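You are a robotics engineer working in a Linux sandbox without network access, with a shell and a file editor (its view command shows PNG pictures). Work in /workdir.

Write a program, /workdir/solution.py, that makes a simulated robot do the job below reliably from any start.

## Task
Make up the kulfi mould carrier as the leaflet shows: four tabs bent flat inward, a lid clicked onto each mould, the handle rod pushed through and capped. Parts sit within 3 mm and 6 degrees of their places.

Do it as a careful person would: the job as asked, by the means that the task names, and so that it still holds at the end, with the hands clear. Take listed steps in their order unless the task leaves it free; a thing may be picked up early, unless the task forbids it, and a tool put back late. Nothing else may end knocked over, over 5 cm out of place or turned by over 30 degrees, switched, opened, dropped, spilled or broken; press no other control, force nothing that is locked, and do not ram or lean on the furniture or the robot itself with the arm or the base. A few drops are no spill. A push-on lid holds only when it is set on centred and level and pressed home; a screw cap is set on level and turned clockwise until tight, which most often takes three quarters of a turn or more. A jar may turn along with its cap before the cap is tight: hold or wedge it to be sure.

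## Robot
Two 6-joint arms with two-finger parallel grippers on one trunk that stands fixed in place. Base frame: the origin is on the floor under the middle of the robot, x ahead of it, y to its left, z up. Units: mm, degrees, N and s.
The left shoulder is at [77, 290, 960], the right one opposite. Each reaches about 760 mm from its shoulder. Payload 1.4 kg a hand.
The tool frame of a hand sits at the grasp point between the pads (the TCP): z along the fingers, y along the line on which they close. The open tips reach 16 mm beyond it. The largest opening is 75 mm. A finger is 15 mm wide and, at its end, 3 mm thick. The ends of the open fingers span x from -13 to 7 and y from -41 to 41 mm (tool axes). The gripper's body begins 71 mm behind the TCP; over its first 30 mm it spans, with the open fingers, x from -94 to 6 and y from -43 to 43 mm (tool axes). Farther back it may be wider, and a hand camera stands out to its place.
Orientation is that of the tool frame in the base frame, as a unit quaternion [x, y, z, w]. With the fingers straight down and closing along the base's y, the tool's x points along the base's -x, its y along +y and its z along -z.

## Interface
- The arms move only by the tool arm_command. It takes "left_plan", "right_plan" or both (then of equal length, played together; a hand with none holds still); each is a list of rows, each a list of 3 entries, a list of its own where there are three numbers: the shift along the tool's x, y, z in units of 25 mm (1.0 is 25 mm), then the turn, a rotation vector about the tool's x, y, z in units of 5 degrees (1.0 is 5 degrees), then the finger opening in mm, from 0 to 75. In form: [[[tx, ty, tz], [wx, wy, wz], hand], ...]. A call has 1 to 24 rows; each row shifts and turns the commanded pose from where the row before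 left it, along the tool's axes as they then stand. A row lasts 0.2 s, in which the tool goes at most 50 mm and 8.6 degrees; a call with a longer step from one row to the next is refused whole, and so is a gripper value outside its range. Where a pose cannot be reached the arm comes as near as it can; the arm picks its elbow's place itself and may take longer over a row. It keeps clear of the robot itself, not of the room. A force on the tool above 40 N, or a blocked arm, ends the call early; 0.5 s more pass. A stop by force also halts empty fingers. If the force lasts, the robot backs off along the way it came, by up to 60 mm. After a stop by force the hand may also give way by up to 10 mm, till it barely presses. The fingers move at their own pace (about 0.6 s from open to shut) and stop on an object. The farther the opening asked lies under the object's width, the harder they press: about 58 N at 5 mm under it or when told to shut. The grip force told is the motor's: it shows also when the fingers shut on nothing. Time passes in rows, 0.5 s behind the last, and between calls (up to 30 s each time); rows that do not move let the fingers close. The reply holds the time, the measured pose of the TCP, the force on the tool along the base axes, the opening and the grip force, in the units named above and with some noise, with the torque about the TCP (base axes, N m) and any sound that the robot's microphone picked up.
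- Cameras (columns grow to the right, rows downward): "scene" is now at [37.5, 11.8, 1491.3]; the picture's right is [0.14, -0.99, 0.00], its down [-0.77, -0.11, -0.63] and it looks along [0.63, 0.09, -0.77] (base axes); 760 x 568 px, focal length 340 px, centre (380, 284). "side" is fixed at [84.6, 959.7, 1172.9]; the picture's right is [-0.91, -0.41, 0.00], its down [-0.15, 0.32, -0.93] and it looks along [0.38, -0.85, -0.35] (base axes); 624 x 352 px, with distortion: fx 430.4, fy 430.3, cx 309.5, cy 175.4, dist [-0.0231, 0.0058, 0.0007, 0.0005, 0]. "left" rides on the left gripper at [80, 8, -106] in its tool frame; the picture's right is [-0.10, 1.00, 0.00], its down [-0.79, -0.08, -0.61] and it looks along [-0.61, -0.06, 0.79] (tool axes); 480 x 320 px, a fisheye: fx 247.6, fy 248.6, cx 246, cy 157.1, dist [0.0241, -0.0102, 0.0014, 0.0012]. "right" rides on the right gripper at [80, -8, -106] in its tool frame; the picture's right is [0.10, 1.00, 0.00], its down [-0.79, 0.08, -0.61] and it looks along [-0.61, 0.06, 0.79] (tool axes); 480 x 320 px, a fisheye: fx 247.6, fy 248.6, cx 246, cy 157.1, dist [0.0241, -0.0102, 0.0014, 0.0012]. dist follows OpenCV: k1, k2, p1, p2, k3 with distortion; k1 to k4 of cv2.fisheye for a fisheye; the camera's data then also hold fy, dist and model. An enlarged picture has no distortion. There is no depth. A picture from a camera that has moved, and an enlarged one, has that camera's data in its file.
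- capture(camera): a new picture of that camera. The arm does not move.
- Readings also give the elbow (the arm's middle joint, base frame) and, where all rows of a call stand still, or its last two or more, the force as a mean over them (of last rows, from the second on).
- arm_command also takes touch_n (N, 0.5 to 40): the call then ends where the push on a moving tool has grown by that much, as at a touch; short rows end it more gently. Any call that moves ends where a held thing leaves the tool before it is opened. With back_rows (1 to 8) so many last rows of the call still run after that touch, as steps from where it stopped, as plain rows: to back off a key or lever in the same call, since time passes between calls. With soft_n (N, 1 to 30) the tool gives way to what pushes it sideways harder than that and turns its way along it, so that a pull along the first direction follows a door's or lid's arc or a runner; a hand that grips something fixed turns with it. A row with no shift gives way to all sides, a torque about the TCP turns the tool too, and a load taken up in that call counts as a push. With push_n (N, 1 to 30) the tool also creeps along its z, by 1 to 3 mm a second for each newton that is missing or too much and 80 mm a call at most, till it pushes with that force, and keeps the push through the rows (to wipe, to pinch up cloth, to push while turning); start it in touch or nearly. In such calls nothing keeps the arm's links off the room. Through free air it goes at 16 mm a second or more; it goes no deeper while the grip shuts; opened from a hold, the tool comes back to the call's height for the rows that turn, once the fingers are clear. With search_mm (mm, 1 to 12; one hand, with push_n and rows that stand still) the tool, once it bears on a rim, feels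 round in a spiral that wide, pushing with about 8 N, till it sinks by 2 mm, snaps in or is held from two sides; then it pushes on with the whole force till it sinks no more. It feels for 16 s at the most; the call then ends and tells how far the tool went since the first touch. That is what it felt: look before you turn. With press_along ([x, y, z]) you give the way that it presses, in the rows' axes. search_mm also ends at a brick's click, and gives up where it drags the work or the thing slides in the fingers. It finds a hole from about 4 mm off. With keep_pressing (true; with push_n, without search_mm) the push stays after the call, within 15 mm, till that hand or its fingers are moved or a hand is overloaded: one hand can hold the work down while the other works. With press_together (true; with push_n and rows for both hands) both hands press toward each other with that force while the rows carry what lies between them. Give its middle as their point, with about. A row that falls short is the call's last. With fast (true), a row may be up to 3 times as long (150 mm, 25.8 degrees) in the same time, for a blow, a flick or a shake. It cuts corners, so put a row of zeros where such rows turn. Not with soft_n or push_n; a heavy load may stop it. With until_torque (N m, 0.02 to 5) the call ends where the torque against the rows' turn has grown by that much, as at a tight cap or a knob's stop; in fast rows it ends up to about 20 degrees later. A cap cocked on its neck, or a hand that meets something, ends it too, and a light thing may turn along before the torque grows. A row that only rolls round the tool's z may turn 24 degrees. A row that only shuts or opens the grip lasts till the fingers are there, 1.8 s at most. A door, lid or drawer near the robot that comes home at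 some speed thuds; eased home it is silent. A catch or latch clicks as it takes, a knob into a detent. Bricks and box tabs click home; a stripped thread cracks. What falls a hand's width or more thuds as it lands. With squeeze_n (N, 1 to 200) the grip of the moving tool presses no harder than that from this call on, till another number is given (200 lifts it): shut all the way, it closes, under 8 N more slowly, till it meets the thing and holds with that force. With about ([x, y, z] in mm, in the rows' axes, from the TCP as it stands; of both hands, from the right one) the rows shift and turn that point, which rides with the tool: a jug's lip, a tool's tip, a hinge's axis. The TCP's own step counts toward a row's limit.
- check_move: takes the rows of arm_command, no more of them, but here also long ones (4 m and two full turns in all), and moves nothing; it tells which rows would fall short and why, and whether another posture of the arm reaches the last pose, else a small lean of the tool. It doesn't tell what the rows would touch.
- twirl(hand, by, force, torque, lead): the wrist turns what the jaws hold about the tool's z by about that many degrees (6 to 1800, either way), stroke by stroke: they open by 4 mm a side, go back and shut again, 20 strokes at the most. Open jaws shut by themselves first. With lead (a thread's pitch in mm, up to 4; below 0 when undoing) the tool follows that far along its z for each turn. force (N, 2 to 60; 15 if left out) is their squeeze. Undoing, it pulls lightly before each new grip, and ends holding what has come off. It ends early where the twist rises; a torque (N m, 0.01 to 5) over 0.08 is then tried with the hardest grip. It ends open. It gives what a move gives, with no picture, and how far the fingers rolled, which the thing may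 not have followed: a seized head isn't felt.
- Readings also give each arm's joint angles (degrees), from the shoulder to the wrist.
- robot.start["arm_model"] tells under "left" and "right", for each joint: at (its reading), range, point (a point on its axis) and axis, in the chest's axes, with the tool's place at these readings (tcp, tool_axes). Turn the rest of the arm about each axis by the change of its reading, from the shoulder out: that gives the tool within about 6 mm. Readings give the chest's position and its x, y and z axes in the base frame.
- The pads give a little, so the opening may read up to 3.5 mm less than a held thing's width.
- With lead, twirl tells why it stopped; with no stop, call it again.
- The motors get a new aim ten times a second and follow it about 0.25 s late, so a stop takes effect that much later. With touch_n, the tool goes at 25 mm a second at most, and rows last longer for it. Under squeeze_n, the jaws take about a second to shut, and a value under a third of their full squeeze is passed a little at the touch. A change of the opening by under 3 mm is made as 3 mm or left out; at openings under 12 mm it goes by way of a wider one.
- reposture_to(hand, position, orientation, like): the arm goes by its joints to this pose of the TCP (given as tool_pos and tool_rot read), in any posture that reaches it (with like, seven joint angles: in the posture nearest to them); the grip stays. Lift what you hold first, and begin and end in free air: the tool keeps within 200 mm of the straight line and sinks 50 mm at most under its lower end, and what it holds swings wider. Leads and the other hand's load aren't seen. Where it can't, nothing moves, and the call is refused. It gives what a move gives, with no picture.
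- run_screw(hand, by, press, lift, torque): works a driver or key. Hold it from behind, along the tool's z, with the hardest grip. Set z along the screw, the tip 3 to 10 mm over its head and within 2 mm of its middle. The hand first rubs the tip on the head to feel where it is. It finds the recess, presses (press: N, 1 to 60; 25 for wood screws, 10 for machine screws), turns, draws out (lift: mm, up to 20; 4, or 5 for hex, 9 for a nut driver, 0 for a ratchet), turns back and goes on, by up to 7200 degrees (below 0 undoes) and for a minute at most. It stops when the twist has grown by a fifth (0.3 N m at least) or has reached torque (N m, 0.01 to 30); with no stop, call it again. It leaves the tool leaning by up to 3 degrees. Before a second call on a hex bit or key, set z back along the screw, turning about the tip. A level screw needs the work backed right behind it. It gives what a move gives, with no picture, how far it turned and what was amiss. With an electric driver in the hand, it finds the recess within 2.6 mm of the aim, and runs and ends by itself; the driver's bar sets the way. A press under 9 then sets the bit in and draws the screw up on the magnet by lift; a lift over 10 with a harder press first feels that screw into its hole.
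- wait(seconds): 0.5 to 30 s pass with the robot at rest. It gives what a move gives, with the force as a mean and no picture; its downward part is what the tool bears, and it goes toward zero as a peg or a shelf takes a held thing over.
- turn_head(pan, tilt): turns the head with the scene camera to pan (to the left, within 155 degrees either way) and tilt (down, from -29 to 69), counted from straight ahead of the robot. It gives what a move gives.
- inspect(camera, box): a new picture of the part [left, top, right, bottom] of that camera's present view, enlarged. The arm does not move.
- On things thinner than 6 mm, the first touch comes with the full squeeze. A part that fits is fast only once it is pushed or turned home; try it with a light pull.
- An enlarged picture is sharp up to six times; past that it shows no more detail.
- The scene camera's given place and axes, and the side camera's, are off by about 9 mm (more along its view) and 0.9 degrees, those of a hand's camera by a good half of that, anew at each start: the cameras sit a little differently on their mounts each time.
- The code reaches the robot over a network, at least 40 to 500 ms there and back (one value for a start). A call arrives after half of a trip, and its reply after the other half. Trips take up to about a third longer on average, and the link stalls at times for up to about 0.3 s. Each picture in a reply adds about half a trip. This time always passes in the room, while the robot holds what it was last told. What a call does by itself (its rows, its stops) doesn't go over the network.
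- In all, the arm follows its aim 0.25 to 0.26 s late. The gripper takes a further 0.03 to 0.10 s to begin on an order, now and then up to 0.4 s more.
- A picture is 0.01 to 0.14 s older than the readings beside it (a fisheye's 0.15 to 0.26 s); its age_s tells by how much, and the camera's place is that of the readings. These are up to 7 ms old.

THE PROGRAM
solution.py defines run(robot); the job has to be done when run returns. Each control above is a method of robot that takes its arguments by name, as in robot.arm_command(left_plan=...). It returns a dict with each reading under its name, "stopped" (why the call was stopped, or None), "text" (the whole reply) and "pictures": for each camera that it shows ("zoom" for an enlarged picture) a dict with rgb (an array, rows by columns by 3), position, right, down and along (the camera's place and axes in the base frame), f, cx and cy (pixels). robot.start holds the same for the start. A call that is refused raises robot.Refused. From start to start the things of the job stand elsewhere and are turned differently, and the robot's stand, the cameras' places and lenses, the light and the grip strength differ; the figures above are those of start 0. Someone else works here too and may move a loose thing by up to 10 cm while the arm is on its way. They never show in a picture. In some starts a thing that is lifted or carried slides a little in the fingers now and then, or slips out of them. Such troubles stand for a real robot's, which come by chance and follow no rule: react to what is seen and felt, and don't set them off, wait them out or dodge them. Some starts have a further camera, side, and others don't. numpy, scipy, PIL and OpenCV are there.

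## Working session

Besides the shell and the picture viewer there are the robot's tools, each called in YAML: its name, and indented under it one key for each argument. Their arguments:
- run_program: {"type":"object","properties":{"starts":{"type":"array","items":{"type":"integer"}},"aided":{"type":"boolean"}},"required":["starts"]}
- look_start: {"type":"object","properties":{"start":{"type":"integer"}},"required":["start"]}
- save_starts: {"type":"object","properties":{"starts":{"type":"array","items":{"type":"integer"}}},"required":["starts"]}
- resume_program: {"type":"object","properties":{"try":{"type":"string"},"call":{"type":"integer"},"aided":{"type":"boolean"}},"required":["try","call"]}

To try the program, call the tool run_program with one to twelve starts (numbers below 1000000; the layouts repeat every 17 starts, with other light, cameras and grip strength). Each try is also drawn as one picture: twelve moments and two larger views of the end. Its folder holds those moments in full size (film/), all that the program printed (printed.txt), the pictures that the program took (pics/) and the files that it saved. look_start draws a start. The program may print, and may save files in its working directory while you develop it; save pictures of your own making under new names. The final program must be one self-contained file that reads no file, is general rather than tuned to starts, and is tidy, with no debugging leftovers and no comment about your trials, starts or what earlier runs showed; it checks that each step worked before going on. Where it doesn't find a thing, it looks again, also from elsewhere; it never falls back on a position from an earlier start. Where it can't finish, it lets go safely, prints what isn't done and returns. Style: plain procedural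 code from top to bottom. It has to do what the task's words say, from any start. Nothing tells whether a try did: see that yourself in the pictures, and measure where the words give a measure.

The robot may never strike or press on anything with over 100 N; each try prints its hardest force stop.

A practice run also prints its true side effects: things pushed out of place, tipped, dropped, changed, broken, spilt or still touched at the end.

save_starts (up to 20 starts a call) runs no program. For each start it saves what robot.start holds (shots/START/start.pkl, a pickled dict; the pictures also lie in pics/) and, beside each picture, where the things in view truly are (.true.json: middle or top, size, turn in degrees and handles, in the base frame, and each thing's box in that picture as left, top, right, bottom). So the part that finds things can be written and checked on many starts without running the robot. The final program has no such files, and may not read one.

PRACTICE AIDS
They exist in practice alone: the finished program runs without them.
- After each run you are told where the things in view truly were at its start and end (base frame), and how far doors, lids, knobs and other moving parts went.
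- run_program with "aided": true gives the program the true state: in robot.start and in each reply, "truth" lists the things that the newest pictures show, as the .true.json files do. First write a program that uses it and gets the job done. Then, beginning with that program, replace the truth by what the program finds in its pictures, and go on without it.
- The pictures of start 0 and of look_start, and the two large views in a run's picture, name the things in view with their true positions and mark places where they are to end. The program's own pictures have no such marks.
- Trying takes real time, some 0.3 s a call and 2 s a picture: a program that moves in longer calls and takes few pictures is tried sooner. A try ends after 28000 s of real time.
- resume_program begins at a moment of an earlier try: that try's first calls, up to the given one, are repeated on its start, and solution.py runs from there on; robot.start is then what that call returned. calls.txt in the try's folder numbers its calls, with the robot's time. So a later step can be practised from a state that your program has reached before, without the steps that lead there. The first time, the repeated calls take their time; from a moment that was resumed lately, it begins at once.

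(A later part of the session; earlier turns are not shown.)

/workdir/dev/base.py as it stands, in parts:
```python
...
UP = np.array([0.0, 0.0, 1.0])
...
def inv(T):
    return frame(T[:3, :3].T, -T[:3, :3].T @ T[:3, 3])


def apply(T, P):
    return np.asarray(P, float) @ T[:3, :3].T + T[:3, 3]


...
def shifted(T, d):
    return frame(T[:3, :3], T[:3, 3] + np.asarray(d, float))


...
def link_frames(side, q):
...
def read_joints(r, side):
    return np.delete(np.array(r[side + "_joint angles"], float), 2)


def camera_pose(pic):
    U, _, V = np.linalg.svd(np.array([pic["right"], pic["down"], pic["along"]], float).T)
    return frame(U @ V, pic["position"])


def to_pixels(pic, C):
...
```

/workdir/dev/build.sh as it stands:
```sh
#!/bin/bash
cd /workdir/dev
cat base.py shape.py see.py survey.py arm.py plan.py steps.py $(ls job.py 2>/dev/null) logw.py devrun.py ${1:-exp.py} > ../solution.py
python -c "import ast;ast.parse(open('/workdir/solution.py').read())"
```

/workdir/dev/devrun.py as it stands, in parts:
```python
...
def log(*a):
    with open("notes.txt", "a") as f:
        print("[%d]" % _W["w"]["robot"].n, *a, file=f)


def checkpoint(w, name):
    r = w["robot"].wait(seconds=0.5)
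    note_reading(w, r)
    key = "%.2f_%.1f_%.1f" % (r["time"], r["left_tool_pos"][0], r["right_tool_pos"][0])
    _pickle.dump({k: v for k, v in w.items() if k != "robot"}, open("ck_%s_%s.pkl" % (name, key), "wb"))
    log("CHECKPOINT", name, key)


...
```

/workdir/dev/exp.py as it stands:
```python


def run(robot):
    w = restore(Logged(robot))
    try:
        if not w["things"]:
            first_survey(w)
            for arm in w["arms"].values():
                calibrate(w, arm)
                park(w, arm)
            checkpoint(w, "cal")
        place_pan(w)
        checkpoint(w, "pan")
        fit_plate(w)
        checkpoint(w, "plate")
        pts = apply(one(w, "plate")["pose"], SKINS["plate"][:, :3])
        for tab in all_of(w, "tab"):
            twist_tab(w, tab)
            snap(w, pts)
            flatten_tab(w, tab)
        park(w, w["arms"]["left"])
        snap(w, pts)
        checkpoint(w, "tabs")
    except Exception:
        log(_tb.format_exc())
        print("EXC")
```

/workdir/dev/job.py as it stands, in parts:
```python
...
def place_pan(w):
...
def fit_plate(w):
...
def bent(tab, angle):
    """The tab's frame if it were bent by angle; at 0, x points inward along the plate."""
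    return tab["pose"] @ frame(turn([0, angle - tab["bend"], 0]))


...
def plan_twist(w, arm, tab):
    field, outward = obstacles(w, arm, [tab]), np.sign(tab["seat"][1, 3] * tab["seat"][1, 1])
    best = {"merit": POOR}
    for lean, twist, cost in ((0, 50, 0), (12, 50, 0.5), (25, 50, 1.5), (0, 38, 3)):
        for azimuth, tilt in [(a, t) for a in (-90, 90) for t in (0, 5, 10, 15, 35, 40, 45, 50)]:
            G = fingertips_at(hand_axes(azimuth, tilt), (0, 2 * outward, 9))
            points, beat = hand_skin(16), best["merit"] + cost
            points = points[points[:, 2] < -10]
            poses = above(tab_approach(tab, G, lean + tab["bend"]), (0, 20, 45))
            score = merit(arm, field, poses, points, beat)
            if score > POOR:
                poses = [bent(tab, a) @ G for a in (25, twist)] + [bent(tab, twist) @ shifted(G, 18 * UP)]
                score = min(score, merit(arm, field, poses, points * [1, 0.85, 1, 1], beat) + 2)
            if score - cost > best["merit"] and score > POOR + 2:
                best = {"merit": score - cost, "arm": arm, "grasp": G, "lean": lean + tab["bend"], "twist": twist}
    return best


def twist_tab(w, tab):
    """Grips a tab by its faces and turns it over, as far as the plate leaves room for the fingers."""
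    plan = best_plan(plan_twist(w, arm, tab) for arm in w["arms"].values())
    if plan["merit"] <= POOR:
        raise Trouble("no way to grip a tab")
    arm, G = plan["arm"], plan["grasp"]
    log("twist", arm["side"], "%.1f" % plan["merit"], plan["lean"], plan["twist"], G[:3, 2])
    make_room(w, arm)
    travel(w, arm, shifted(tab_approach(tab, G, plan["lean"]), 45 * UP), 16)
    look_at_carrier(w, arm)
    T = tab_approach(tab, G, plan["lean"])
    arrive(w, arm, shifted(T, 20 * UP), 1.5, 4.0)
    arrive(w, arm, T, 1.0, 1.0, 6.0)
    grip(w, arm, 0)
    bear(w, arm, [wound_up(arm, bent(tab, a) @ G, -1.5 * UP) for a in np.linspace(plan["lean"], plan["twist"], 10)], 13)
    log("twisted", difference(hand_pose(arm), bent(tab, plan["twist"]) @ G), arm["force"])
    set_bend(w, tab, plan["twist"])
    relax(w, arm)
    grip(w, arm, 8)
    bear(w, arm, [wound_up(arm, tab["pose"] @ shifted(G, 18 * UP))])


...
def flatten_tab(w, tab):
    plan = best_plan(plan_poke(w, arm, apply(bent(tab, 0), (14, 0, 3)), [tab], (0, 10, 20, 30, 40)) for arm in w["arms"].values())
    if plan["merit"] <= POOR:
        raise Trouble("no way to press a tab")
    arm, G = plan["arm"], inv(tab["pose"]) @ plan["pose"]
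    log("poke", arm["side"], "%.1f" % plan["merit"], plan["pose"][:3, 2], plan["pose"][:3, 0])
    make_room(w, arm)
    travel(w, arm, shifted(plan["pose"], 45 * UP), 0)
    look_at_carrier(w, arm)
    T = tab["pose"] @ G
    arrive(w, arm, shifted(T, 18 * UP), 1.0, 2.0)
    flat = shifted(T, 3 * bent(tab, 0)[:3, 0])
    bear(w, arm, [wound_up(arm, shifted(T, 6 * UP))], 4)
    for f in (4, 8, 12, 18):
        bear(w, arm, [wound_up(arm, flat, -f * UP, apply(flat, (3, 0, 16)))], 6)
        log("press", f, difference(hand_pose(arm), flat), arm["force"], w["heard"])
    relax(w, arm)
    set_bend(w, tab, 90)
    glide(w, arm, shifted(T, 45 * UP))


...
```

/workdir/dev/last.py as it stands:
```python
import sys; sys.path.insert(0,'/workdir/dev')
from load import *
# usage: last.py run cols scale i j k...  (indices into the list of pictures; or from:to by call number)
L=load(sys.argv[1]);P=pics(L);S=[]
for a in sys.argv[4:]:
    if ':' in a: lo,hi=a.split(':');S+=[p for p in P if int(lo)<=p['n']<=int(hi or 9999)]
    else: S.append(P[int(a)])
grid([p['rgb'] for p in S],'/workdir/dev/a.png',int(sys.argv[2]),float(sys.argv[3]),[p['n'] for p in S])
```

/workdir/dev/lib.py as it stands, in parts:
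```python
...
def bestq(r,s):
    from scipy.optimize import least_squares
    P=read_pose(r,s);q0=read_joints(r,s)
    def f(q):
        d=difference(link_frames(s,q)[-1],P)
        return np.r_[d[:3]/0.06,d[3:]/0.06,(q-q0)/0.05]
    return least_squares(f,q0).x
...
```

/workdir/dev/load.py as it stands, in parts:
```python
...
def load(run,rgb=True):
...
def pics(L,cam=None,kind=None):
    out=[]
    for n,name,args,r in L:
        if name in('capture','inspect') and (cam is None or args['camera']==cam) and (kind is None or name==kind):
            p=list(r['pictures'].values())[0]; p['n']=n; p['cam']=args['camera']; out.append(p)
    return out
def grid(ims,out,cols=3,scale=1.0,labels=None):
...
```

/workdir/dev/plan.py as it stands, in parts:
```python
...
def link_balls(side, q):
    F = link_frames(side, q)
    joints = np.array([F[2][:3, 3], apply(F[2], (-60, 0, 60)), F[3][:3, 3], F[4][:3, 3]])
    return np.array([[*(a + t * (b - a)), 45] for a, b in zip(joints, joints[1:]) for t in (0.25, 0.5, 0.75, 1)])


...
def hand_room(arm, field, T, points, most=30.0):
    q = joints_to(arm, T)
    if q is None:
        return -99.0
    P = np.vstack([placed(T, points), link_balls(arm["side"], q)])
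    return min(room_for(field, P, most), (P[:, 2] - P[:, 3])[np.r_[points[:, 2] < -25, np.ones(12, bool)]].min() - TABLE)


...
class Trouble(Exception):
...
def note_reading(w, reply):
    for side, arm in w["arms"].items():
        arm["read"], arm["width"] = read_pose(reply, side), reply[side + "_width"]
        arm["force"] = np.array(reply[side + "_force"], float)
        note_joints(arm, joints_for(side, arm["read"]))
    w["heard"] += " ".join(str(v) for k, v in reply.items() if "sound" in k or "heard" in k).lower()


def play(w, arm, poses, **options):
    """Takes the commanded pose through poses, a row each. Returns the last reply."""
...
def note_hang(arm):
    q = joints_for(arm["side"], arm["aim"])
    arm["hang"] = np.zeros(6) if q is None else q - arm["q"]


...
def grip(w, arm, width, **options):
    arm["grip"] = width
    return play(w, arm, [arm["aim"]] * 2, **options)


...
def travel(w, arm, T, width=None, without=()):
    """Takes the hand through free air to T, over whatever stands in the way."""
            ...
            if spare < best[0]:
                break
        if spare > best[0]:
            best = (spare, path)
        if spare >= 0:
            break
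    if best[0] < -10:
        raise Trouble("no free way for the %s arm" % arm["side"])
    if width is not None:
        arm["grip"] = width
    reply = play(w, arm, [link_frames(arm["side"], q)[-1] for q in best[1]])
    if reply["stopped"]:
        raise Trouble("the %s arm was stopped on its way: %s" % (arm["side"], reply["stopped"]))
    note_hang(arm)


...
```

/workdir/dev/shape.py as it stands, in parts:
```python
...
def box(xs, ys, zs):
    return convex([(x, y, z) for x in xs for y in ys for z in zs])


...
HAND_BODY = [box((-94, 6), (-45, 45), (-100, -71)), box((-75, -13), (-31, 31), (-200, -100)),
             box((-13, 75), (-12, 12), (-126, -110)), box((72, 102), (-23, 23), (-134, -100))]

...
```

run_program:
  starts: [0]

```text
start 0: the program ran to its end; ended at 265 s after 131 calls; force stops 0; side effects: kulfi tab0 is still touched; kulfi plate is still touched; picture: runs/015_start0/film.png
truly, at the start (base frame, mm): carrier pan middle [515.0, 152.0, 786.0], turned -85.0 degrees; hole plate middle [533.0, 449.0, 824.0], turned -80.0 degrees; kulfi mould middle [665.0, -43.0, 803.0], turned -152.0 degrees; kulfi mould middle [682.0, -267.0, 803.0], turned 155.0 degrees; kulfi mould middle [685.0, -152.0, 803.0], turned 31.0 degrees; kulfi mould middle [479.0, -215.0, 803.0], turned 88.0 degrees; kulfi mould middle [565.0, -282.0, 803.0], turned 5.0 degrees; kulfi mould middle [438.0, -303.0, 803.0], turned 137.0 degrees; handle rod middle [407.0, 461.0, 780.0], turned -173.0 degrees; mould lid middle [392.0, 136.0, 766.0], turned -150.0 degrees; mould lid middle [381.0, 23.0, 766.0], turned 64.0 degrees; mould lid middle [417.0, -220.0, 766.0], turned -94.0 degrees; mould lid middle [467.0, -2.0, 766.0], turned -176.0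 degrees; mould lid middle [482.0, -116.0, 766.0], turned -93.0 degrees; mould lid middle [408.0, -129.0, 766.0], turned -166.0 degrees; rod cap middle [611.0, 218.0, 768.0], turned 0.0 degrees
truly, at the end (base frame, mm): carrier pan middle [280.0, 167.0, 822.0], turned -178.0 degrees; hole plate middle [291.0, 151.0, 892.0], turned -178.0 degrees; kulfi mould middle [665.0, -43.0, 803.0], turned -152.0 degrees; kulfi mould middle [682.0, -267.0, 803.0], turned 155.0 degrees; kulfi mould middle [685.0, -152.0, 803.0], turned 31.0 degrees; kulfi mould middle [479.0, -215.0, 803.0], turned 88.0 degrees; kulfi mould middle [565.0, -282.0, 803.0], turned 5.0 degrees; kulfi mould middle [438.0, -303.0, 803.0], turned 137.0 degrees; handle rod middle [407.0, 461.0, 780.0], turned -173.0 degrees; mould lid middle [378.0, 324.0, 766.0], turned -126.0 degrees; mould lid middle [384.0, -380.0, 766.0], turned 3.0 degrees; mould lid middle [417.0, -220.0, 766.0], turned -94.0 degrees; mould lid middle [382.0, -280.0, 766.0], turned 101.0 degrees; mould lid middle [482.0, -116.0, 766.0], turned -93.0 degrees; mould lid middle [408.0, -129.0, 766.0], turned -166.0 degrees; rod cap middle [611.0, 218.0, 768.0], turned 0.0 degrees
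EXC
```

```bash
cd /workdir/runs/015_start0; cat notes.txt | cut -c1-230
```

```text
[14] look l 0.89/737 [ 7.89 -2.22 -0.5  -0.42 -1.47  3.15]
[14] look l 0.90/518 [-0.    2.46 -0.01  0.08 -0.01 -0.  ]
[14] look l 0.95/611 [-0.96  0.36 -1.7   0.17  0.22 -0.07]
[22] look r 0.91/762 [ 4.29  0.74  0.69  0.19 -0.22  0.27]
[22] look r 0.85/535 [ 2.99 -4.09 -2.89 -0.6   0.1   0.16]
[22] look r 0.90/887 [-0.32 -0.15 -2.46 -0.46  0.06  0.41]
[25] CHECKPOINT cal 73.50_192.8_197.9
[28] look r 0.83/310 [ 1.07 -2.35 -2.19 -0.44  0.01 -0.08] | lid 0.91/54 [ 0.03  0.89  0.    0.   -0.   -0.  ]
[36] load lid 0.98 [-0.2  -0.03 -1.14 -0.12 -1.53 -0.01]
[36] look r 0.44/316 [ 3.79  2.16  2.07  0.13 -0.18 -0.03]
[38] set down [ 1.21 -1.34  2.52  0.01 -0.05 -0.34]
[44] look l 0.86/353 [-0.39  0.42 -0.23  0.2   0.01 -0.03] | lid 0.98/54 [-0.16 -0.15 -0.   -0.    0.   -0.  ]
[54] load lid 0.77 [ 0.92  0.01 -1.56 -0.04  2.66  0.  ]
[54] look l 0.89/524 [ 1.79 -0.35 -0.15 -0.17  0.02 -0.07]
[56] set down [-0.07  0.96 -2.02 -0.18 -0.08 -0.06]
[63] look r 0.94/293 [ 0.02 -0.72 -1.73 -0.16 -0.05  0.18] | lid 0.94/54 [ 0.    0.23  0.    0.   -0.   -0.  ]
[73] load lid 1.00 [ 0.29  0.1   0.53 -0.03 -0.12 -0.  ]
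[73] look r 0.60/454 [ 1.8   3.15  0.93  0.51 -0.42  0.13]
[75] set down [-0.14 -0.17 -0.07  0.02 -0.03  0.03]
[81] look l 0.94/352 [-0.13 -1.18 -0.44 -0.22  0.04 -0.02] | pan 0.84/147 [ 0.36 -0.12 -0.01  0.    0.    0.18]
[88] load pan 0.96 [-0.3  -0.97 -1.63 -0.55 -0.18  0.03]
[88] look l 0.94/440 [ 0.54 -0.02 -0.32  0.11  0.    0.01]
[91] set down [-0.88 -1.93 -1.76 -0.45  0.43 -0.2 ]
[95] CHECKPOINT pan 209.40_424.5_199.4
[97] look l 1.00/40 [-0.43 -0.05 -0.18 -0.01  0.03 -0.03] | plate 0.97/200 [ 0.02  0.81  0.77  0.21  0.17 -0.05]
[107] head | pan 0.98/164 [-1.95  0.94 -0.   -0.    0.   -0.16]
[109] load plate 0.90 [ 0.01  0.94  0.26  0.11  0.2  -0.06]
[109] look l 0.92/567 [-1.37  0.63 -2.28  0.28  0.25 -0.09]
[110] head | plate 0.97/116 [ 0.15 -0.82 -0.39 -0.06  0.23  0.05] | pan 1.00/46 [ 0.19  0.38  0.   -0.   -0.   -0.02]
[113] sweep 0 [-1.82  1.51 12.19  0.1   0.2   0.14]
[114] home [-2.08  2.   -1.49 -0.03 -0.03  0.08]
[118] head | plate 1.00/158 [-1.23  2.31 -1.88 -0.12 -0.06  0.11] | pan 0.92/59 [-0.43  0.8   0.02  0.01 -0.01  0.03]
[119] CHECKPOINT plate 244.40_415.4_199.5
[119] twist left 5.9 25 50 [ 0.    0.26 -0.97]
[121] look l 0.86/300 [ 0.78 -1.03  0.77 -0.07 -0.14 -0.01] | plate 0.91/222 [ 1.23 -0.13 -0.05  0.01 -0.   -0.11]
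[125] twisted [ 2.93 -2.1   3.68 -1.72  0.21  0.38] [ 2.4 -0.2  4.2]
[129] poke left 7.2 [-0. -0. -1.] [ 0.  1. -0.]
[131] look l 0.98/129 [ 0.88 -0.15  0.59 -0.15 -0.23  0.02] | plate 0.14/139 [ 3.72 -2.91  0.01  0.    0.   -1.34]
[131] Traceback (most recent call last):
  File "solution.py", line 1726, in run
    flatten_tab(w, tab)
    ~~~~~~~~~~~^^^^^^^^
  File "solution.py", line 1520, in flatten_tab
    look_at_carrier(w, arm)
    ~~~~~~~~~~~~~~~^^^^^^^^
  File "solution.py", line 1373, in look_at_carrier
    raise Trouble("the carrier is not where it was")
<run_path>.Trouble: the carrier is not where it was
```

View /workdir/runs/015_start0/film.png

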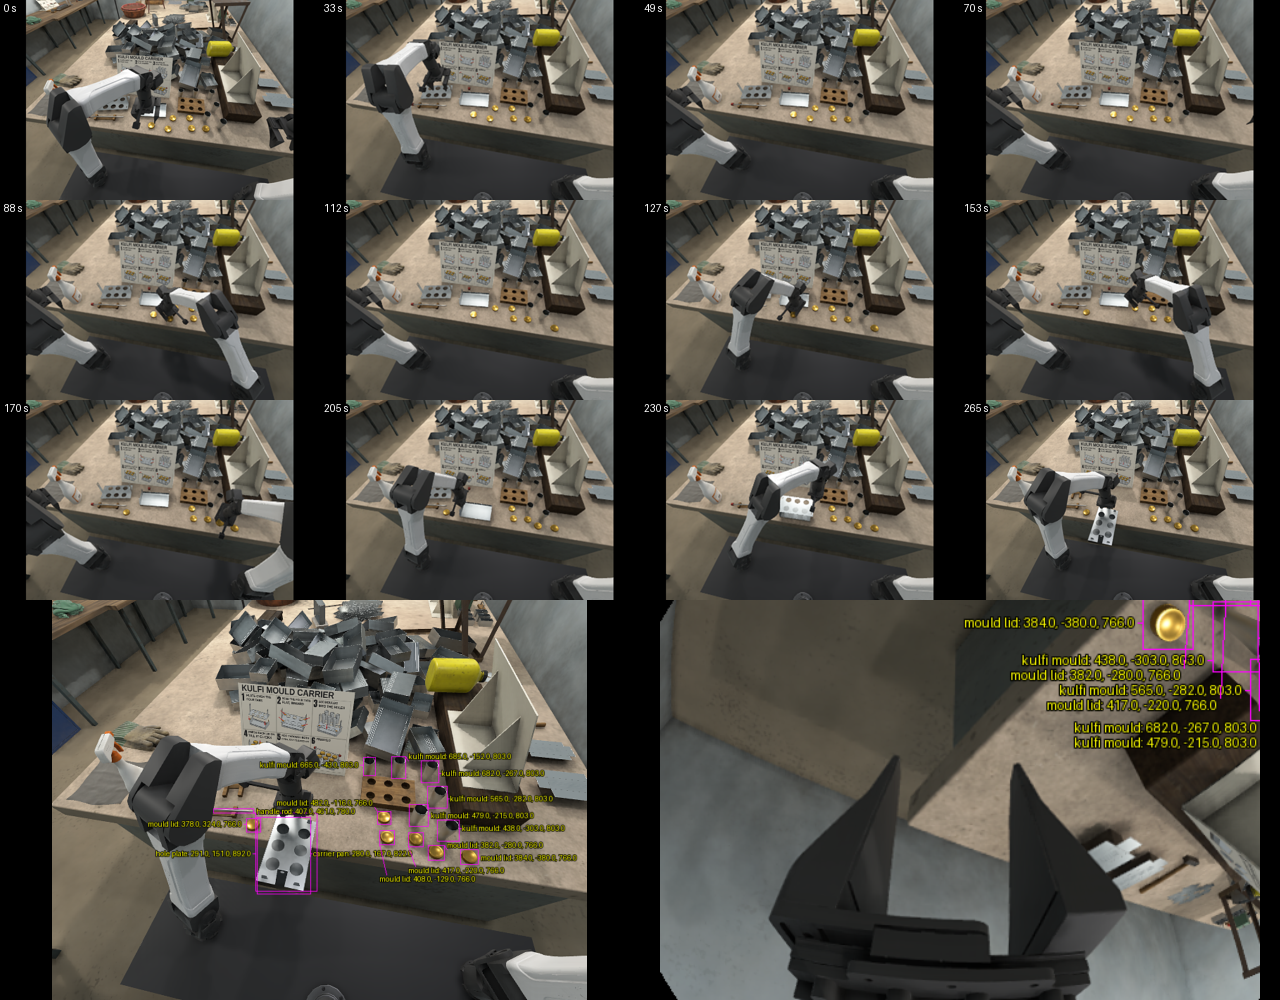

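```bash
cd /workdir/dev; cat steps_log.py; python steps_log.py 015_start0 119 131 2>&1 | cut -c1-200; python last.py 015_start0 2 0.8 118:131
```

```text
from lib import *
run,s,lo,hi=sys.argv[1],sys.argv[2],int(sys.argv[3]),int(sys.argv[4])
L=load(run,False);prev=read_pose(L[0][3],s)
for n,name,args,r in L:
    if s+'_tool_pos' not in r: continue
    now=read_pose(r,s)
    if name=='arm_command' and s+'_plan' in args and lo<=n<=hi:
        a=prev
        for t,w,g in args[s+'_plan']: a=a@frame(turn(np.array(w)*5),np.array(t)*25)
        q0=joints_for(s,prev)
        print(n,len(args[s+'_plan']),'cmd',difference(a,prev)[:3].round(1),'got',difference(now,prev)[:3].round(1),'qc',(joints_for(s,a)-q0).round(2),'qg',(joints_for(s,now)-q0).round(2),np.round(r[s+'_force']),r['stopped'] or '',*[f'{k}={v}' for k,v in r.items() if 'sound' in k])
    prev=now
Traceback (most recent call last):
  File "/workdir/dev/steps_log.py", line 2, in <module>
    run,s,lo,hi=sys.argv[1],sys.argv[2],int(sys.argv[3]),int(sys.argv[4])
                                                             ~~~~~~~~^^^
IndexError: list index out of range
```

View /workdir/dev/a.png

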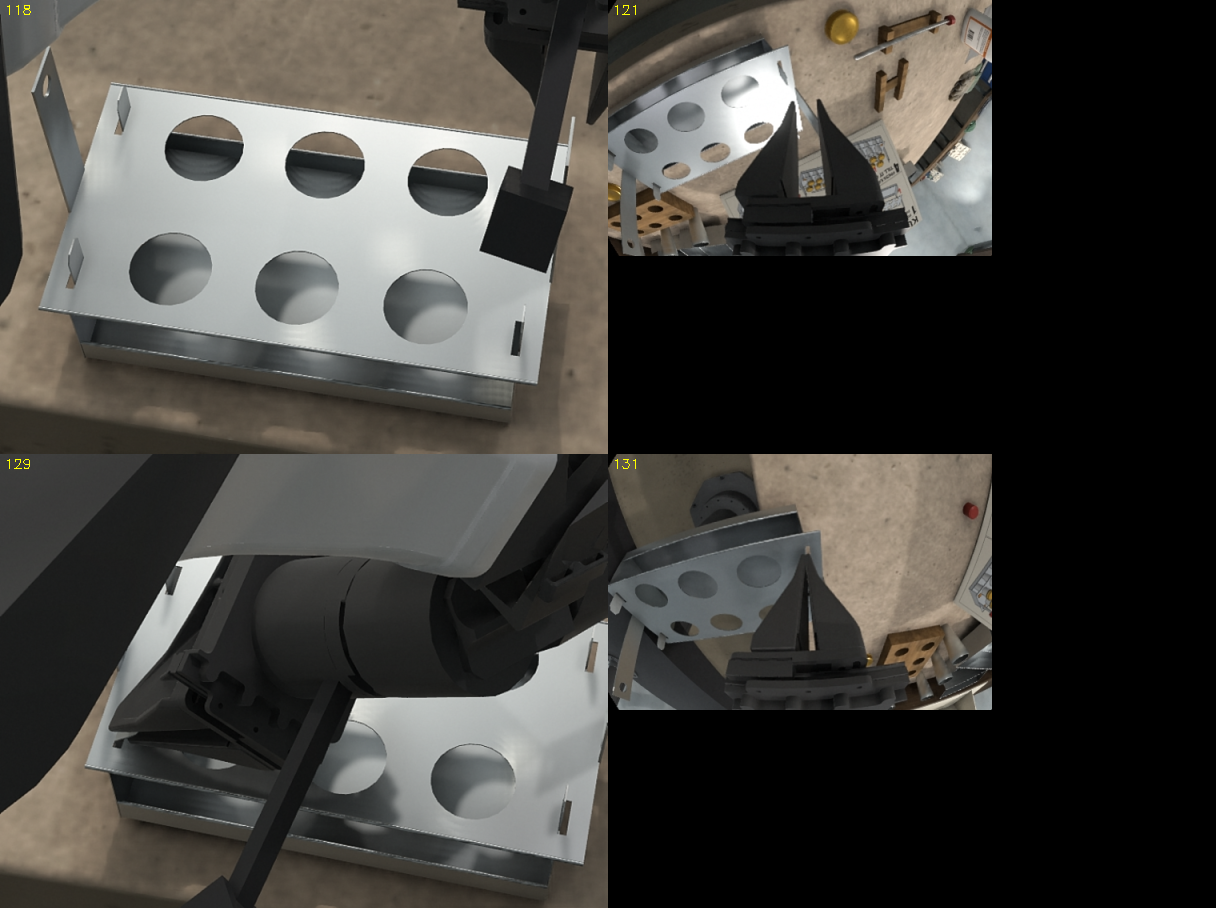

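```bash
cd /workdir/dev; python steps_log.py 015_start0 left 119 131 2>&1 | cut -c1-220; python - <<'E'
from lib import *
L=load('015_start0',False)
for n,name,a,r in L:
    if 120<=n<=131 and 'left_width' in r: print(n,name,r['left_width'],r['left_finger_force'],r['left_tool_pos'],[k for k in r if 'left' not in k and 'right' not in k] if n==125 else '')
print([ (n,r['text']) for n,name,a,r in L if n==125])
E
```

```text
120 12 cmd [-43.7 202.7 -64.9] got [-42.2 201.7 -63.8] qc [-12.57 -19.02  48.28 -19.81  18.56 -15.85] qg [-12.65 -19.15  48.05 -19.9   18.27 -15.98] [ 0. -1.  2.] 
122 4 cmd [  0.4   3.2 -26. ] got [  1.    3.9 -26. ] qc [-0.37  2.49  3.07 -5.41  0.23 -0.58] qg [-0.43  2.2   3.51 -6.06  0.34 -1.01] [-1.  0.  0.] 
123 5 cmd [ -0.6  -0.9 -19.9] got [ -0.9  -0.7 -20.4] qc [ 0.11  2.49  1.51 -3.5  -0.06  0.54] qg [ 0.08  2.66  1.39 -3.33 -0.13  0.39] [-0.  0.  0.] 
124 2 cmd [0. 0. 0.] got [-1.3  0.5 -0.5] qc [0. 0. 0. 0. 0. 0.] qg [ 0.02  0.2  -0.09  0.42  0.09  0.39] [ 0. -1.  0.] 
125 11 cmd [  1.2 -19.4  -8.7] got [  5.  -20.3  -0.3] qc [  9.99  19.24 -17.46  20.76  19.03  16.43] qg [  9.58  17.94 -18.08  21.19  18.42  14.95] [ 2. -0.  4.] 
126 2 cmd [3.3 0.4 8.7] got [0.  0.9 0. ] qc [-0.54 -1.08 -0.86  0.92 -0.52 -1.22] qg [-0.16  0.08 -0.1   0.14 -0.12 -0.26] [-1.  2.  2.] 
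127 2 cmd [0. 0. 0.] got [0.5 0.4 0.4] qc [0. 0. 0. 0. 0. 0.] qg [-0.08 -0.09  0.03 -0.07  0.08  0.  ] [-1.  1.  0.] 
128 4 cmd [ -2.7 -11.7   8.2] got [ -1.7 -13.1   6. ] qc [ 2.11  1.48 -3.48  5.15  0.83  3.12] qg [ 2.    1.49 -3.5   4.5   0.4   3.42] [-1.  2.  0.] 
130 20 cmd [ 4.9 16.8 32.1] got [ 6.9 16.1 27.7] qc [ -14.62  -24.86   16.51  -13.36  -48.52 -107.06] qg [ -13.82  -23.8    16.43  -14.09  -46.8  -106.56] [ 2. -2. -2.] 
120 arm_command 15.7 0.1 [373.2, 218.4, 880.9] 
122 arm_command 15.7 0.0 [374.2, 222.3, 854.9] 
123 arm_command 15.7 0.0 [373.3, 221.6, 834.5] 
124 arm_command 0.3 58.1 [372.0, 222.1, 834.0] 
125 arm_command 0.3 58.0 [377.0, 201.8, 833.7] ['stopped', 'text', 'time', 'chest position', 'chest axes', 'head pan, tilt', 'pictures']
126 arm_command 0.3 57.4 [377.0, 202.7, 833.7] 
127 arm_command 8.4 0.0 [377.5, 203.1, 834.1] 
128 arm_command 8.4 0.5 [375.8, 190.0, 840.1] 
130 arm_command 0.3 54.4 [382.7, 206.1, 867.8] 
[(125, "time: 255.6\nleft_tool_pos: [377.0, 201.8, 833.7]\nleft_tool_rot: [0.081, 0.902, 0.413, 0.099]\nleft_force: [2.4, -0.2, 4.2]\nleft_ft_torque: [0.01, 0.25, -0.18]\nleft_width: 0.3\nleft_finger_force: 58.0\nleft_joint angles: [35.7, 44.3, 0.0, 91.7, 63.6, 137.3, 34.2]\nleft_elbow: [226.1, 181.0, 1148.9]\nright_tool_pos: [199.4, -540.3, 1009.8]\nright_tool_rot: [0.498, 0.861, -0.055, 0.089]\nright_force: [0.4, 0.3, 0.2]\nright_ft_torque: [-0.02, 0.07, -0.02]\nright_width: 51.4\nright_finger_force: 0.1\nright_joint angles: [-59.6, 0.1, 0.0, 96.9, 71.0, 90.5, 0.5]\nright_elbow: [70.1, -317.1, 1224.0]\nleft joints allow a turn about the tool's z of: [160.0, -80.0]\nthe left forearm leant on something, up to 5 N\nchest position: [-0.1, 0.2, 960.1]\nchest axes: [[1.0, 0.0, 0.0001], [0.0, 1.0, 0.0], [-0.0001, 0.0, 1.0]]\nhead pan, tilt: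 [10.0, 55.1]")]
```

```bash
cd /workdir/dev; cat > texts.py <<'E'
from load import *
import sys
for run in sys.argv[1:]:
    for n,name,a,r in load(run,False):
        for l in r['text'].split('\n'):
            k=l.split(':')[0]
            if k in r or 'allow a turn' in l or 'picture' in l.lower() or not l.strip(): continue
            print(run[:3],n,name,l[:160])
E
python texts.py 015_start0 014_start0 011_start0 | head -40; python - <<'E'
from lib import *
L=load('015_start0',False)
r=[r for n,name,a,r in L if n==125][0]
q=bestq(r,'left');print(q)
for F in link_frames('left',q): print(F[:3,3])
print(link_balls('left',q))
E
```

```text
[ 35.74  44.27  91.71  63.61 137.3   34.18]
[ 60. 300. 960.]
[ 76.23 288.32 960.  ]
[ 225.81  180.69 1149.04]
[ 399.04   56.04 1014.57]
[378.9   70.53 944.86]
[378.9   70.53 944.86]
[377.01 201.8  833.69]
[[ 243.03  168.3  1148.68   45.  ]
 [ 260.25  155.91 1148.32   45.  ]
 [ 277.46  143.52 1147.96   45.  ]
 [ 294.68  131.13 1147.6    45.  ]
 [ 320.77  112.36 1114.34   45.  ]
 [ 346.86   93.59 1081.08   45.  ]
 [ 372.95   74.81 1047.83   45.  ]
 [ 399.04   56.04 1014.57   45.  ]
 [ 394.     59.66  997.14   45.  ]
 [ 388.97   63.29  979.71   45.  ]
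 [ 383.93   66.91  962.29   45.  ]
 [ 378.9    70.53  944.86   45.  ]]
```

```bash
cd /workdir/dev; python - <<'E'
from load import *
import collections
C=collections.Counter()
for run in sorted(glob.glob('/workdir/runs/0*')):
    if not os.path.exists(run+'/log.pkl'): continue
    for n,name,a,r in load(run,False):
        for l in r['text'].split('\n'):
            k=l.split(':')[0]
            C[k[:70]]+=1
            if 'leant' in l: print(run[-10:],n,l,[k for k in r if 'lean' in k])
for k,v in C.most_common(): print(v,k)
E
```

```text
015_start0 125 the left forearm leant on something, up to 5 N ['the left forearm leant on something, up to 5 N']
015_start0 126 the left forearm leant on something, up to 5 N ['the left forearm leant on something, up to 5 N']
861 time
861 left_tool_pos
861 left_tool_rot
861 left_force
861 left_ft_torque
861 left_width
861 left_finger_force
861 left_joint angles
861 left_elbow
861 right_tool_pos
861 right_tool_rot
861 right_force
861 right_ft_torque
861 right_width
861 right_finger_force
861 right_joint angles
861 right_elbow
861 chest position
861 chest axes
861 head pan, tilt
574 left joints allow a turn about the tool's z of
249 taken
205 left_mean force
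205 right_mean force
134 right joints allow a turn about the tool's z of
63 stops so far
30 6.03 times; it has an f, cx and cy of its own
28 2.30 times; it has an f, cx and cy of its own
19 6.31 times; it has an f, cx and cy of its own
12 2.16 times; it has an f, cx and cy of its own
6 3.55 times; it has an f, cx and cy of its own
3 right hand out of reach, approached as far as the arm can
2 3.32 times; it has an f, cx and cy of its own
2 3.12 times; it has an f, cx and cy of its own
2 3.38 times; it has an f, cx and cy of its own
2 3.10 times; it has an f, cx and cy of its own
2 2.80 times; it has an f, cx and cy of its own
2 2.93 times; it has an f, cx and cy of its own
2 2.83 times; it has an f, cx and cy of its own
2 the left forearm leant on something, up to 5 N
1 left hand out of reach, approached as far as the arm can
1 2.85 times; it has an f, cx and cy of its own
1 3.07 times; it has an f, cx and cy of its own
1 2.91 times; it has an f, cx and cy of its own
1 2.87 times; it has an f, cx and cy of its own
1 3.34 times; it has an f, cx and cy of its own
1 2.61 times; it has an f, cx and cy of its own
1 3.02 times; it has an f, cx and cy of its own
1 2.88 times; it has an f, cx and cy of its own
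1 3.36 times; it has an f, cx and cy of its own
1 2.69 times; it has an f, cx and cy of its own
1 2.90 times; it has an f, cx and cy of its own
1 2.72 times; it has an f, cx and cy of its own
1 3.17 times; it has an f, cx and cy of its own
1 2.52 times; it has an f, cx and cy of its own
1 2.73 times; it has an f, cx and cy of its own
1 3.00 times; it has an f, cx and cy of its own
1 3.25 times; it has an f, cx and cy of its own
1 3.64 times; it has an f, cx and cy of its own
1 3.92 times; it has an f, cx and cy of its own
1 3.09 times; it has an f, cx and cy of its own
1 3.57 times; it has an f, cx and cy of its own
1 3.21 times; it has an f, cx and cy of its own
1 3.46 times; it has an f, cx and cy of its own
1 3.71 times; it has an f, cx and cy of its own
1 3.04 times; it has an f, cx and cy of its own
1 3.26 times; it has an f, cx and cy of its own
1 stopped in row 2 (left hand)
1 stopped in row 21 (left hand)
1 stopped in row 14 (left hand)
1 stopped in row 3 (left hand)
1 3.05 times; it has an f, cx and cy of its own
1 3.28 times; it has an f, cx and cy of its own
1 5.74 times; it has an f, cx and cy of its own
```

```bash
cd /workdir/dev; python - <<'E'
from lib import *
ims=[]
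for k in (0,2,5,8):
    st=pickle.load(open(f'/workdir/shots/{k}/start.pkl','rb'))
    if 'side' not in st['pictures']: continue
    p=st['pictures']['side'];cam=camera_pose(p);q=read_joints(st,'left')
    F=link_frames('left',q);up=4
    c=to_pixels(p,apply(inv(cam),F[4][:3,3]))
    img=cv2.resize(p['rgb'],None,fx=up,fy=up,interpolation=cv2.INTER_CUBIC)
    for T in (F[3],F[4]):
        for ax,col in zip(np.eye(3),((255,0,0),(0,255,0),(0,128,255))):
            for d in range(-60,61,20):
                u=to_pixels(p,apply(inv(cam),apply(T,ax*d)))*up
                cv2.circle(img,tuple(int(v) for v in u),3 if d>=0 else 2,col,-1)
    x,y=(c*up).astype(int);img=np.pad(img,((400,400),(400,400),(0,0)))
    ims.append(img[y+400-300:y+400+300,x+400-280:x+400+280]);print(k,q,F[4][:3,3],cam[:3,3])
grid(ims[:2],'a.png',2)
E
```

```text
0 [30.4 14.4 88.5 77.1 89.9 30.2] [ 351.41  129.03 1145.5 ] [  84.6  959.7 1172.9]
2 [13.1  9.2 94.7 76.3 90.2 13.1] [ 366.01  228.79 1145.99] [-209.3  877.3 1116. ]
5 [24.   3.6 95.9 80.6 90.  24. ] [ 323.09  182.86 1168.22] [ 204.8 1071.3 1316.3]
8 [26.   7.2 96.9 76.  89.9 26.1] [ 334.31  166.21 1146.43] [  98.5 1026.1 1165.6]
```

View /workdir/dev/a.png

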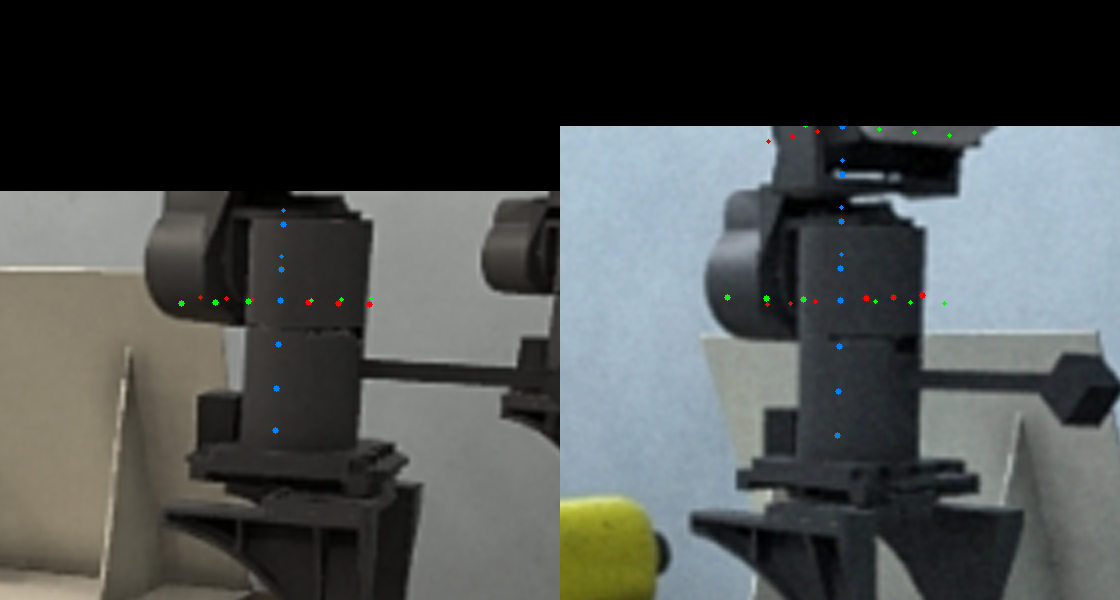

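```bash
cd /workdir/dev; python - <<'E'
s=open('plan.py').read()
s=s.replace('''    return np.array([[*(a + t * (b - a)), 45] for a, b in zip(joints, joints[1:]) for t in (0.25, 0.5, 0.75, 1)])
''','''    links = [[*(a + t * (b - a)), r] for a, b, r in zip(joints, joints[1:], (45, 45, 39)) for t in (0.25, 0.5, 0.75, 1)]
    return np.array(links + [[*apply(F[3], p), 35] for p in ((-35, 0, 74), (-62, 0, 74), (-55, 0, 35))])
''')
s=s.replace("np.ones(12, bool)","np.ones(15, bool)")
s=s.replace('''    if width is not None:
        arm["grip"] = width
    reply = play(w, arm, [link_frames(arm["side"], q)[-1] for q in best[1]])
    if reply["stopped"]:
        raise Trouble("the %s arm was stopped on its way: %s" % (arm["side"], reply["stopped"]))
    note_hang(arm)
''','''    arm["grip"] = max(arm["grip"], width or 0)
    reply = play(w, arm, [link_frames(arm["side"], q)[-1] for q in best[1]])
    if reply["stopped"]:
        raise Trouble("the %s arm was stopped on its way: %s" % (arm["side"], reply["stopped"]))
    if width is not None and width < arm["grip"]:
        grip(w, arm, width)
    note_hang(arm)
''')
s=s.replace('''    w["heard"] += " ".join(str(v) for k, v in reply.items() if "sound" in k or "heard" in k).lower()
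''','''    w["heard"] += " ".join(row for row in reply["text"].lower().split("\\n") if "click" in row or "thud" in row)
''')
open('plan.py','w').write(s)
s=open('shape.py').read()
s=s.replace("box((-13, 75), (-12, 12), (-126, -110)),","box((-98, 75), (-14, 14), (-128, -110)),")
open('shape.py','w').write(s)
s=open('job.py').read()
s=s.replace('''[bent(tab, twist) @ shifted(G, 18 * UP)]''','''[bent(tab, twist) @ shifted(G, 26 * UP)]''')
s=s.replace('''tab["pose"] @ shifted(G, 18 * UP))])''','''tab["pose"] @ shifted(G, 26 * UP))])''')
s=s.replace('''    travel(w, arm, shifted(plan["pose"], 45 * UP), 0)
    look_at''','''    travel(w, arm, shifted(plan["pose"], 45 * UP), 0, [tab])
    look_at''')
open('job.py','w').write(s)
s=open('devrun.py').read()
s+='''

_note_reading = note_reading


def note_reading(w, reply):
    _note_reading(w, reply)
    for row in reply["text"].split("\\n"):
        k = row.split(":")[0]
        if not (k.startswith(("left_", "right_", "chest", "head pan", "time", "stops so far")) or "allow a turn" in k):
            log("TEXT", row[:200])
'''
open('devrun.py','w').write(s)
s=open('exp.py').read()
s=s.replace('''        place_pan(w)
        checkpoint(w, "pan")
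        fit_plate(w)
        checkpoint(w, "plate")
''','')
open('exp.py','w').write(s)
E
./build.sh
```

```text
(no output)
```

resume_program:
  try: "015_start0"
  call: 119

```text
start 0: the program ran to its end; ended at 421 s after 102 calls; force stops 0; side effects: none; picture: runs/016_start0/film.png
truly, at the start (base frame, mm): carrier pan middle [515.0, 152.0, 786.0], turned -85.0 degrees; hole plate middle [533.0, 449.0, 824.0], turned -80.0 degrees; kulfi mould middle [665.0, -43.0, 803.0], turned -152.0 degrees; kulfi mould middle [682.0, -267.0, 803.0], turned 155.0 degrees; kulfi mould middle [685.0, -152.0, 803.0], turned 31.0 degrees; kulfi mould middle [479.0, -215.0, 803.0], turned 88.0 degrees; kulfi mould middle [565.0, -282.0, 803.0], turned 5.0 degrees; kulfi mould middle [438.0, -303.0, 803.0], turned 137.0 degrees; handle rod middle [407.0, 461.0, 780.0], turned -173.0 degrees; mould lid middle [392.0, 136.0, 766.0], turned -150.0 degrees; mould lid middle [381.0, 23.0, 766.0], turned 64.0 degrees; mould lid middle [417.0, -220.0, 766.0], turned -94.0 degrees; mould lid middle [467.0, -2.0, 766.0], turned -176.0 degrees; mould lid middle [482.0, -116.0, 766.0], turned -93.0 degrees; mould lid middle [408.0, -129.0, 766.0], turned -166.0 degrees; rod cap middle [611.0, 218.0, 768.0], turned 0.0 degrees
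truly, at the end (base frame, mm): carrier pan middle [423.0, 125.0, 786.0], turned -90.0 degrees; hole plate middle [422.0, 126.0, 858.0], turned -90.0 degrees; kulfi mould middle [665.0, -43.0, 803.0], turned -152.0 degrees; kulfi mould middle [682.0, -267.0, 803.0], turned 155.0 degrees; kulfi mould middle [685.0, -152.0, 803.0], turned 31.0 degrees; kulfi mould middle [479.0, -215.0, 803.0], turned 88.0 degrees; kulfi mould middle [565.0, -282.0, 803.0], turned 5.0 degrees; kulfi mould middle [438.0, -303.0, 803.0], turned 137.0 degrees; handle rod middle [407.0, 461.0, 780.0], turned -173.0 degrees; mould lid middle [378.0, 324.0, 766.0], turned -126.0 degrees; mould lid middle [384.0, -380.0, 766.0], turned 3.0 degrees; mould lid middle [417.0, -220.0, 766.0], turned -94.0 degrees; mould lid middle [382.0, -280.0, 766.0], turned 101.0 degrees; mould lid middle [482.0, -116.0, 766.0], turned -93.0 degrees; mould lid middle [408.0, -129.0, 766.0], turned -166.0 degrees; rod cap middle [611.0, 218.0, 768.0], turned 0.0 degrees
```

```bash
cd /workdir/dev; cut -c1-200 ../runs/016_start0/notes.txt; python - <<'E'
from load import *
L=load('016_start0');P=[p for p in pics(L) if p['cam']=='scene']
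grid([p['rgb'] for p in P[-2:]],'a.png',2,0.9,[p['n'] for p in P[-2:]])
E
```

```text
[0] twist left 5.8 0 50 [ 0.    0.57 -0.82]
[2] look l 0.84/319 [ 0.21 -0.45  0.86 -0.02  0.01 -0.09] | plate 0.97/254 [ 1.36 -0.4  -0.09  0.01 -0.   -0.11]
[6] twisted [-0.31  1.87  0.26  0.19  0.24  0.34] [-1.7  1.7  2.6]
[10] poke left 7.3 [-0. -0. -1.] [ 0.  1. -0.]
[14] look l 0.98/131 [ 0.78 -0.3   0.54 -0.09 -0.17  0.06] | plate 0.97/152 [-0.59  1.05  0.01 -0.01 -0.   -0.37]
[19] press 4 [ 2.46  0.54  7.15 -0.2  -0.65 -0.17] [1.3 0.1 7.9] 
[20] press 8 [ 2.02 -1.82  0.53 -0.98 -0.42 -0.19] [-0.3 -0.8  7.1] 
[21] press 12 [ 1.79 -2.28 -1.99 -0.92 -0.09 -0.29] [-0.2  0.3  8.7] 
[22] press 18 [ 1.09 -2.32 -2.97 -0.97  0.05 -0.46] [-0.2 -0.2 15.2] 
[24] twist left 5.8 0 38 [ 0.    0.09 -1.  ]
[27] look l 0.94/343 [ 0.1  -0.43  0.37 -0.08 -0.02 -0.01] | plate 0.94/209 [ 0.38  0.58 -0.05  0.01 -0.    0.04]
[31] twisted [-1.14  2.77  0.73 -0.1   0.43  0.17] [-0.6  0.8  2.6]
[35] poke left 8.9 [ 0. -0. -1.] [-0.97  0.26 -0.  ]
[38] look l 0.94/282 [ 0.37  0.61  0.05 -0.02 -0.03  0.09] | plate 0.96/233 [ 0.39  1.55 -0.01  0.01 -0.01  0.32]
[42] press 4 [ 1.28  1.92 11.49  0.09 -0.44 -0.15] [ 4.8 -0.3  9.1] 
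[43] press 8 [ 1.71 -1.93  2.63 -0.8  -0.02  0.26] [-0.8 -0.7  7.3] 
[44] press 12 [ 1.78 -2.41 -2.56 -0.88  0.24  0.26] [-0.7 -0.9 10.7] 
[45] press 18 [ 1.45 -2.26 -3.55 -0.89  0.06  0.26] [ 0.9 -1.5 16.4] 
[47] twist left 6.9 0 50 [ 0.   -0.64 -0.77]
[49] look l 0.82/507 [-0.21  1.12 -1.18  0.31  0.05 -0.07] | plate 0.89/264 [-0.2   0.26  0.06 -0.01  0.    0.27]
[53] twisted [ 0.54 -2.67 -0.48  0.15 -0.22 -0.32] [0.1 0.9 6.4]
[57] poke left 5.0 [ 0.33  0.09 -0.94] [-0.91 -0.24 -0.34]
[61] look l 0.89/582 [-0.1   0.65 -0.46  0.12 -0.01 -0.06] | plate 0.89/254 [ 3.09 -0.8  -0.03 -0.02  0.01 -0.07]
[65] press 4 [ 0.49 -3.36  9.68 -0.68 -0.31 -0.16] [-0.8 -0.3  8.8] 
[66] press 8 [-0.1   0.07 -1.73  0.14  0.09 -0.11] [-1.   0.3  8.1] 
[67] press 12 [-0.81  0.36 -2.68  0.09  0.13 -0.05] [-0.5  1.1 10.8] 
[68] press 18 [-1.49  0.53 -3.6   0.16  0.39  0.  ] [ 0.3  0.4 17.2] 
[70] twist left 7.5 12 50 [ 0.   -0.09 -1.  ]
[72] look l 0.90/556 [-0.15  0.42 -0.68  0.22 -0.   -0.12] | plate 0.95/153 [-0.12  0.38 -0.02 -0.   -0.01 -0.18]
[80] twisted [ 0.57 -3.07  0.83  0.84 -0.38 -0.34] [ 0.3 -0.4  2.6]
[84] poke left 6.9 [ 0.  0. -1.] [-0.71 -0.71 -0.  ]
[87] look l 0.90/344 [ 0.61  0.43 -0.34  0.04 -0.04 -0.01] | plate 0.91/292 [ 0.5   0.69  0.16  0.03  0.   -0.28]
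[93] press 4 [-0.18 -1.7  10.52 -0.45 -0.46  0.05] [ 7.5 -4.2  7. ] 
[94] press 8 [-1.38  0.79  2.13  0.11 -0.48  0.  ] [-8.4  5.   6.3] 
[95] press 12 [-0.95  2.15 -3.31  0.92  0.04  0.11] [-6.3  3.8  9.7] 
[96] press 18 [-0.79  2.9  -4.12  1.08  0.36  0.12] [ 1.5 -0.7 14.8] 
[102] CHECKPOINT tabs 421.30_190.0_199.4
```

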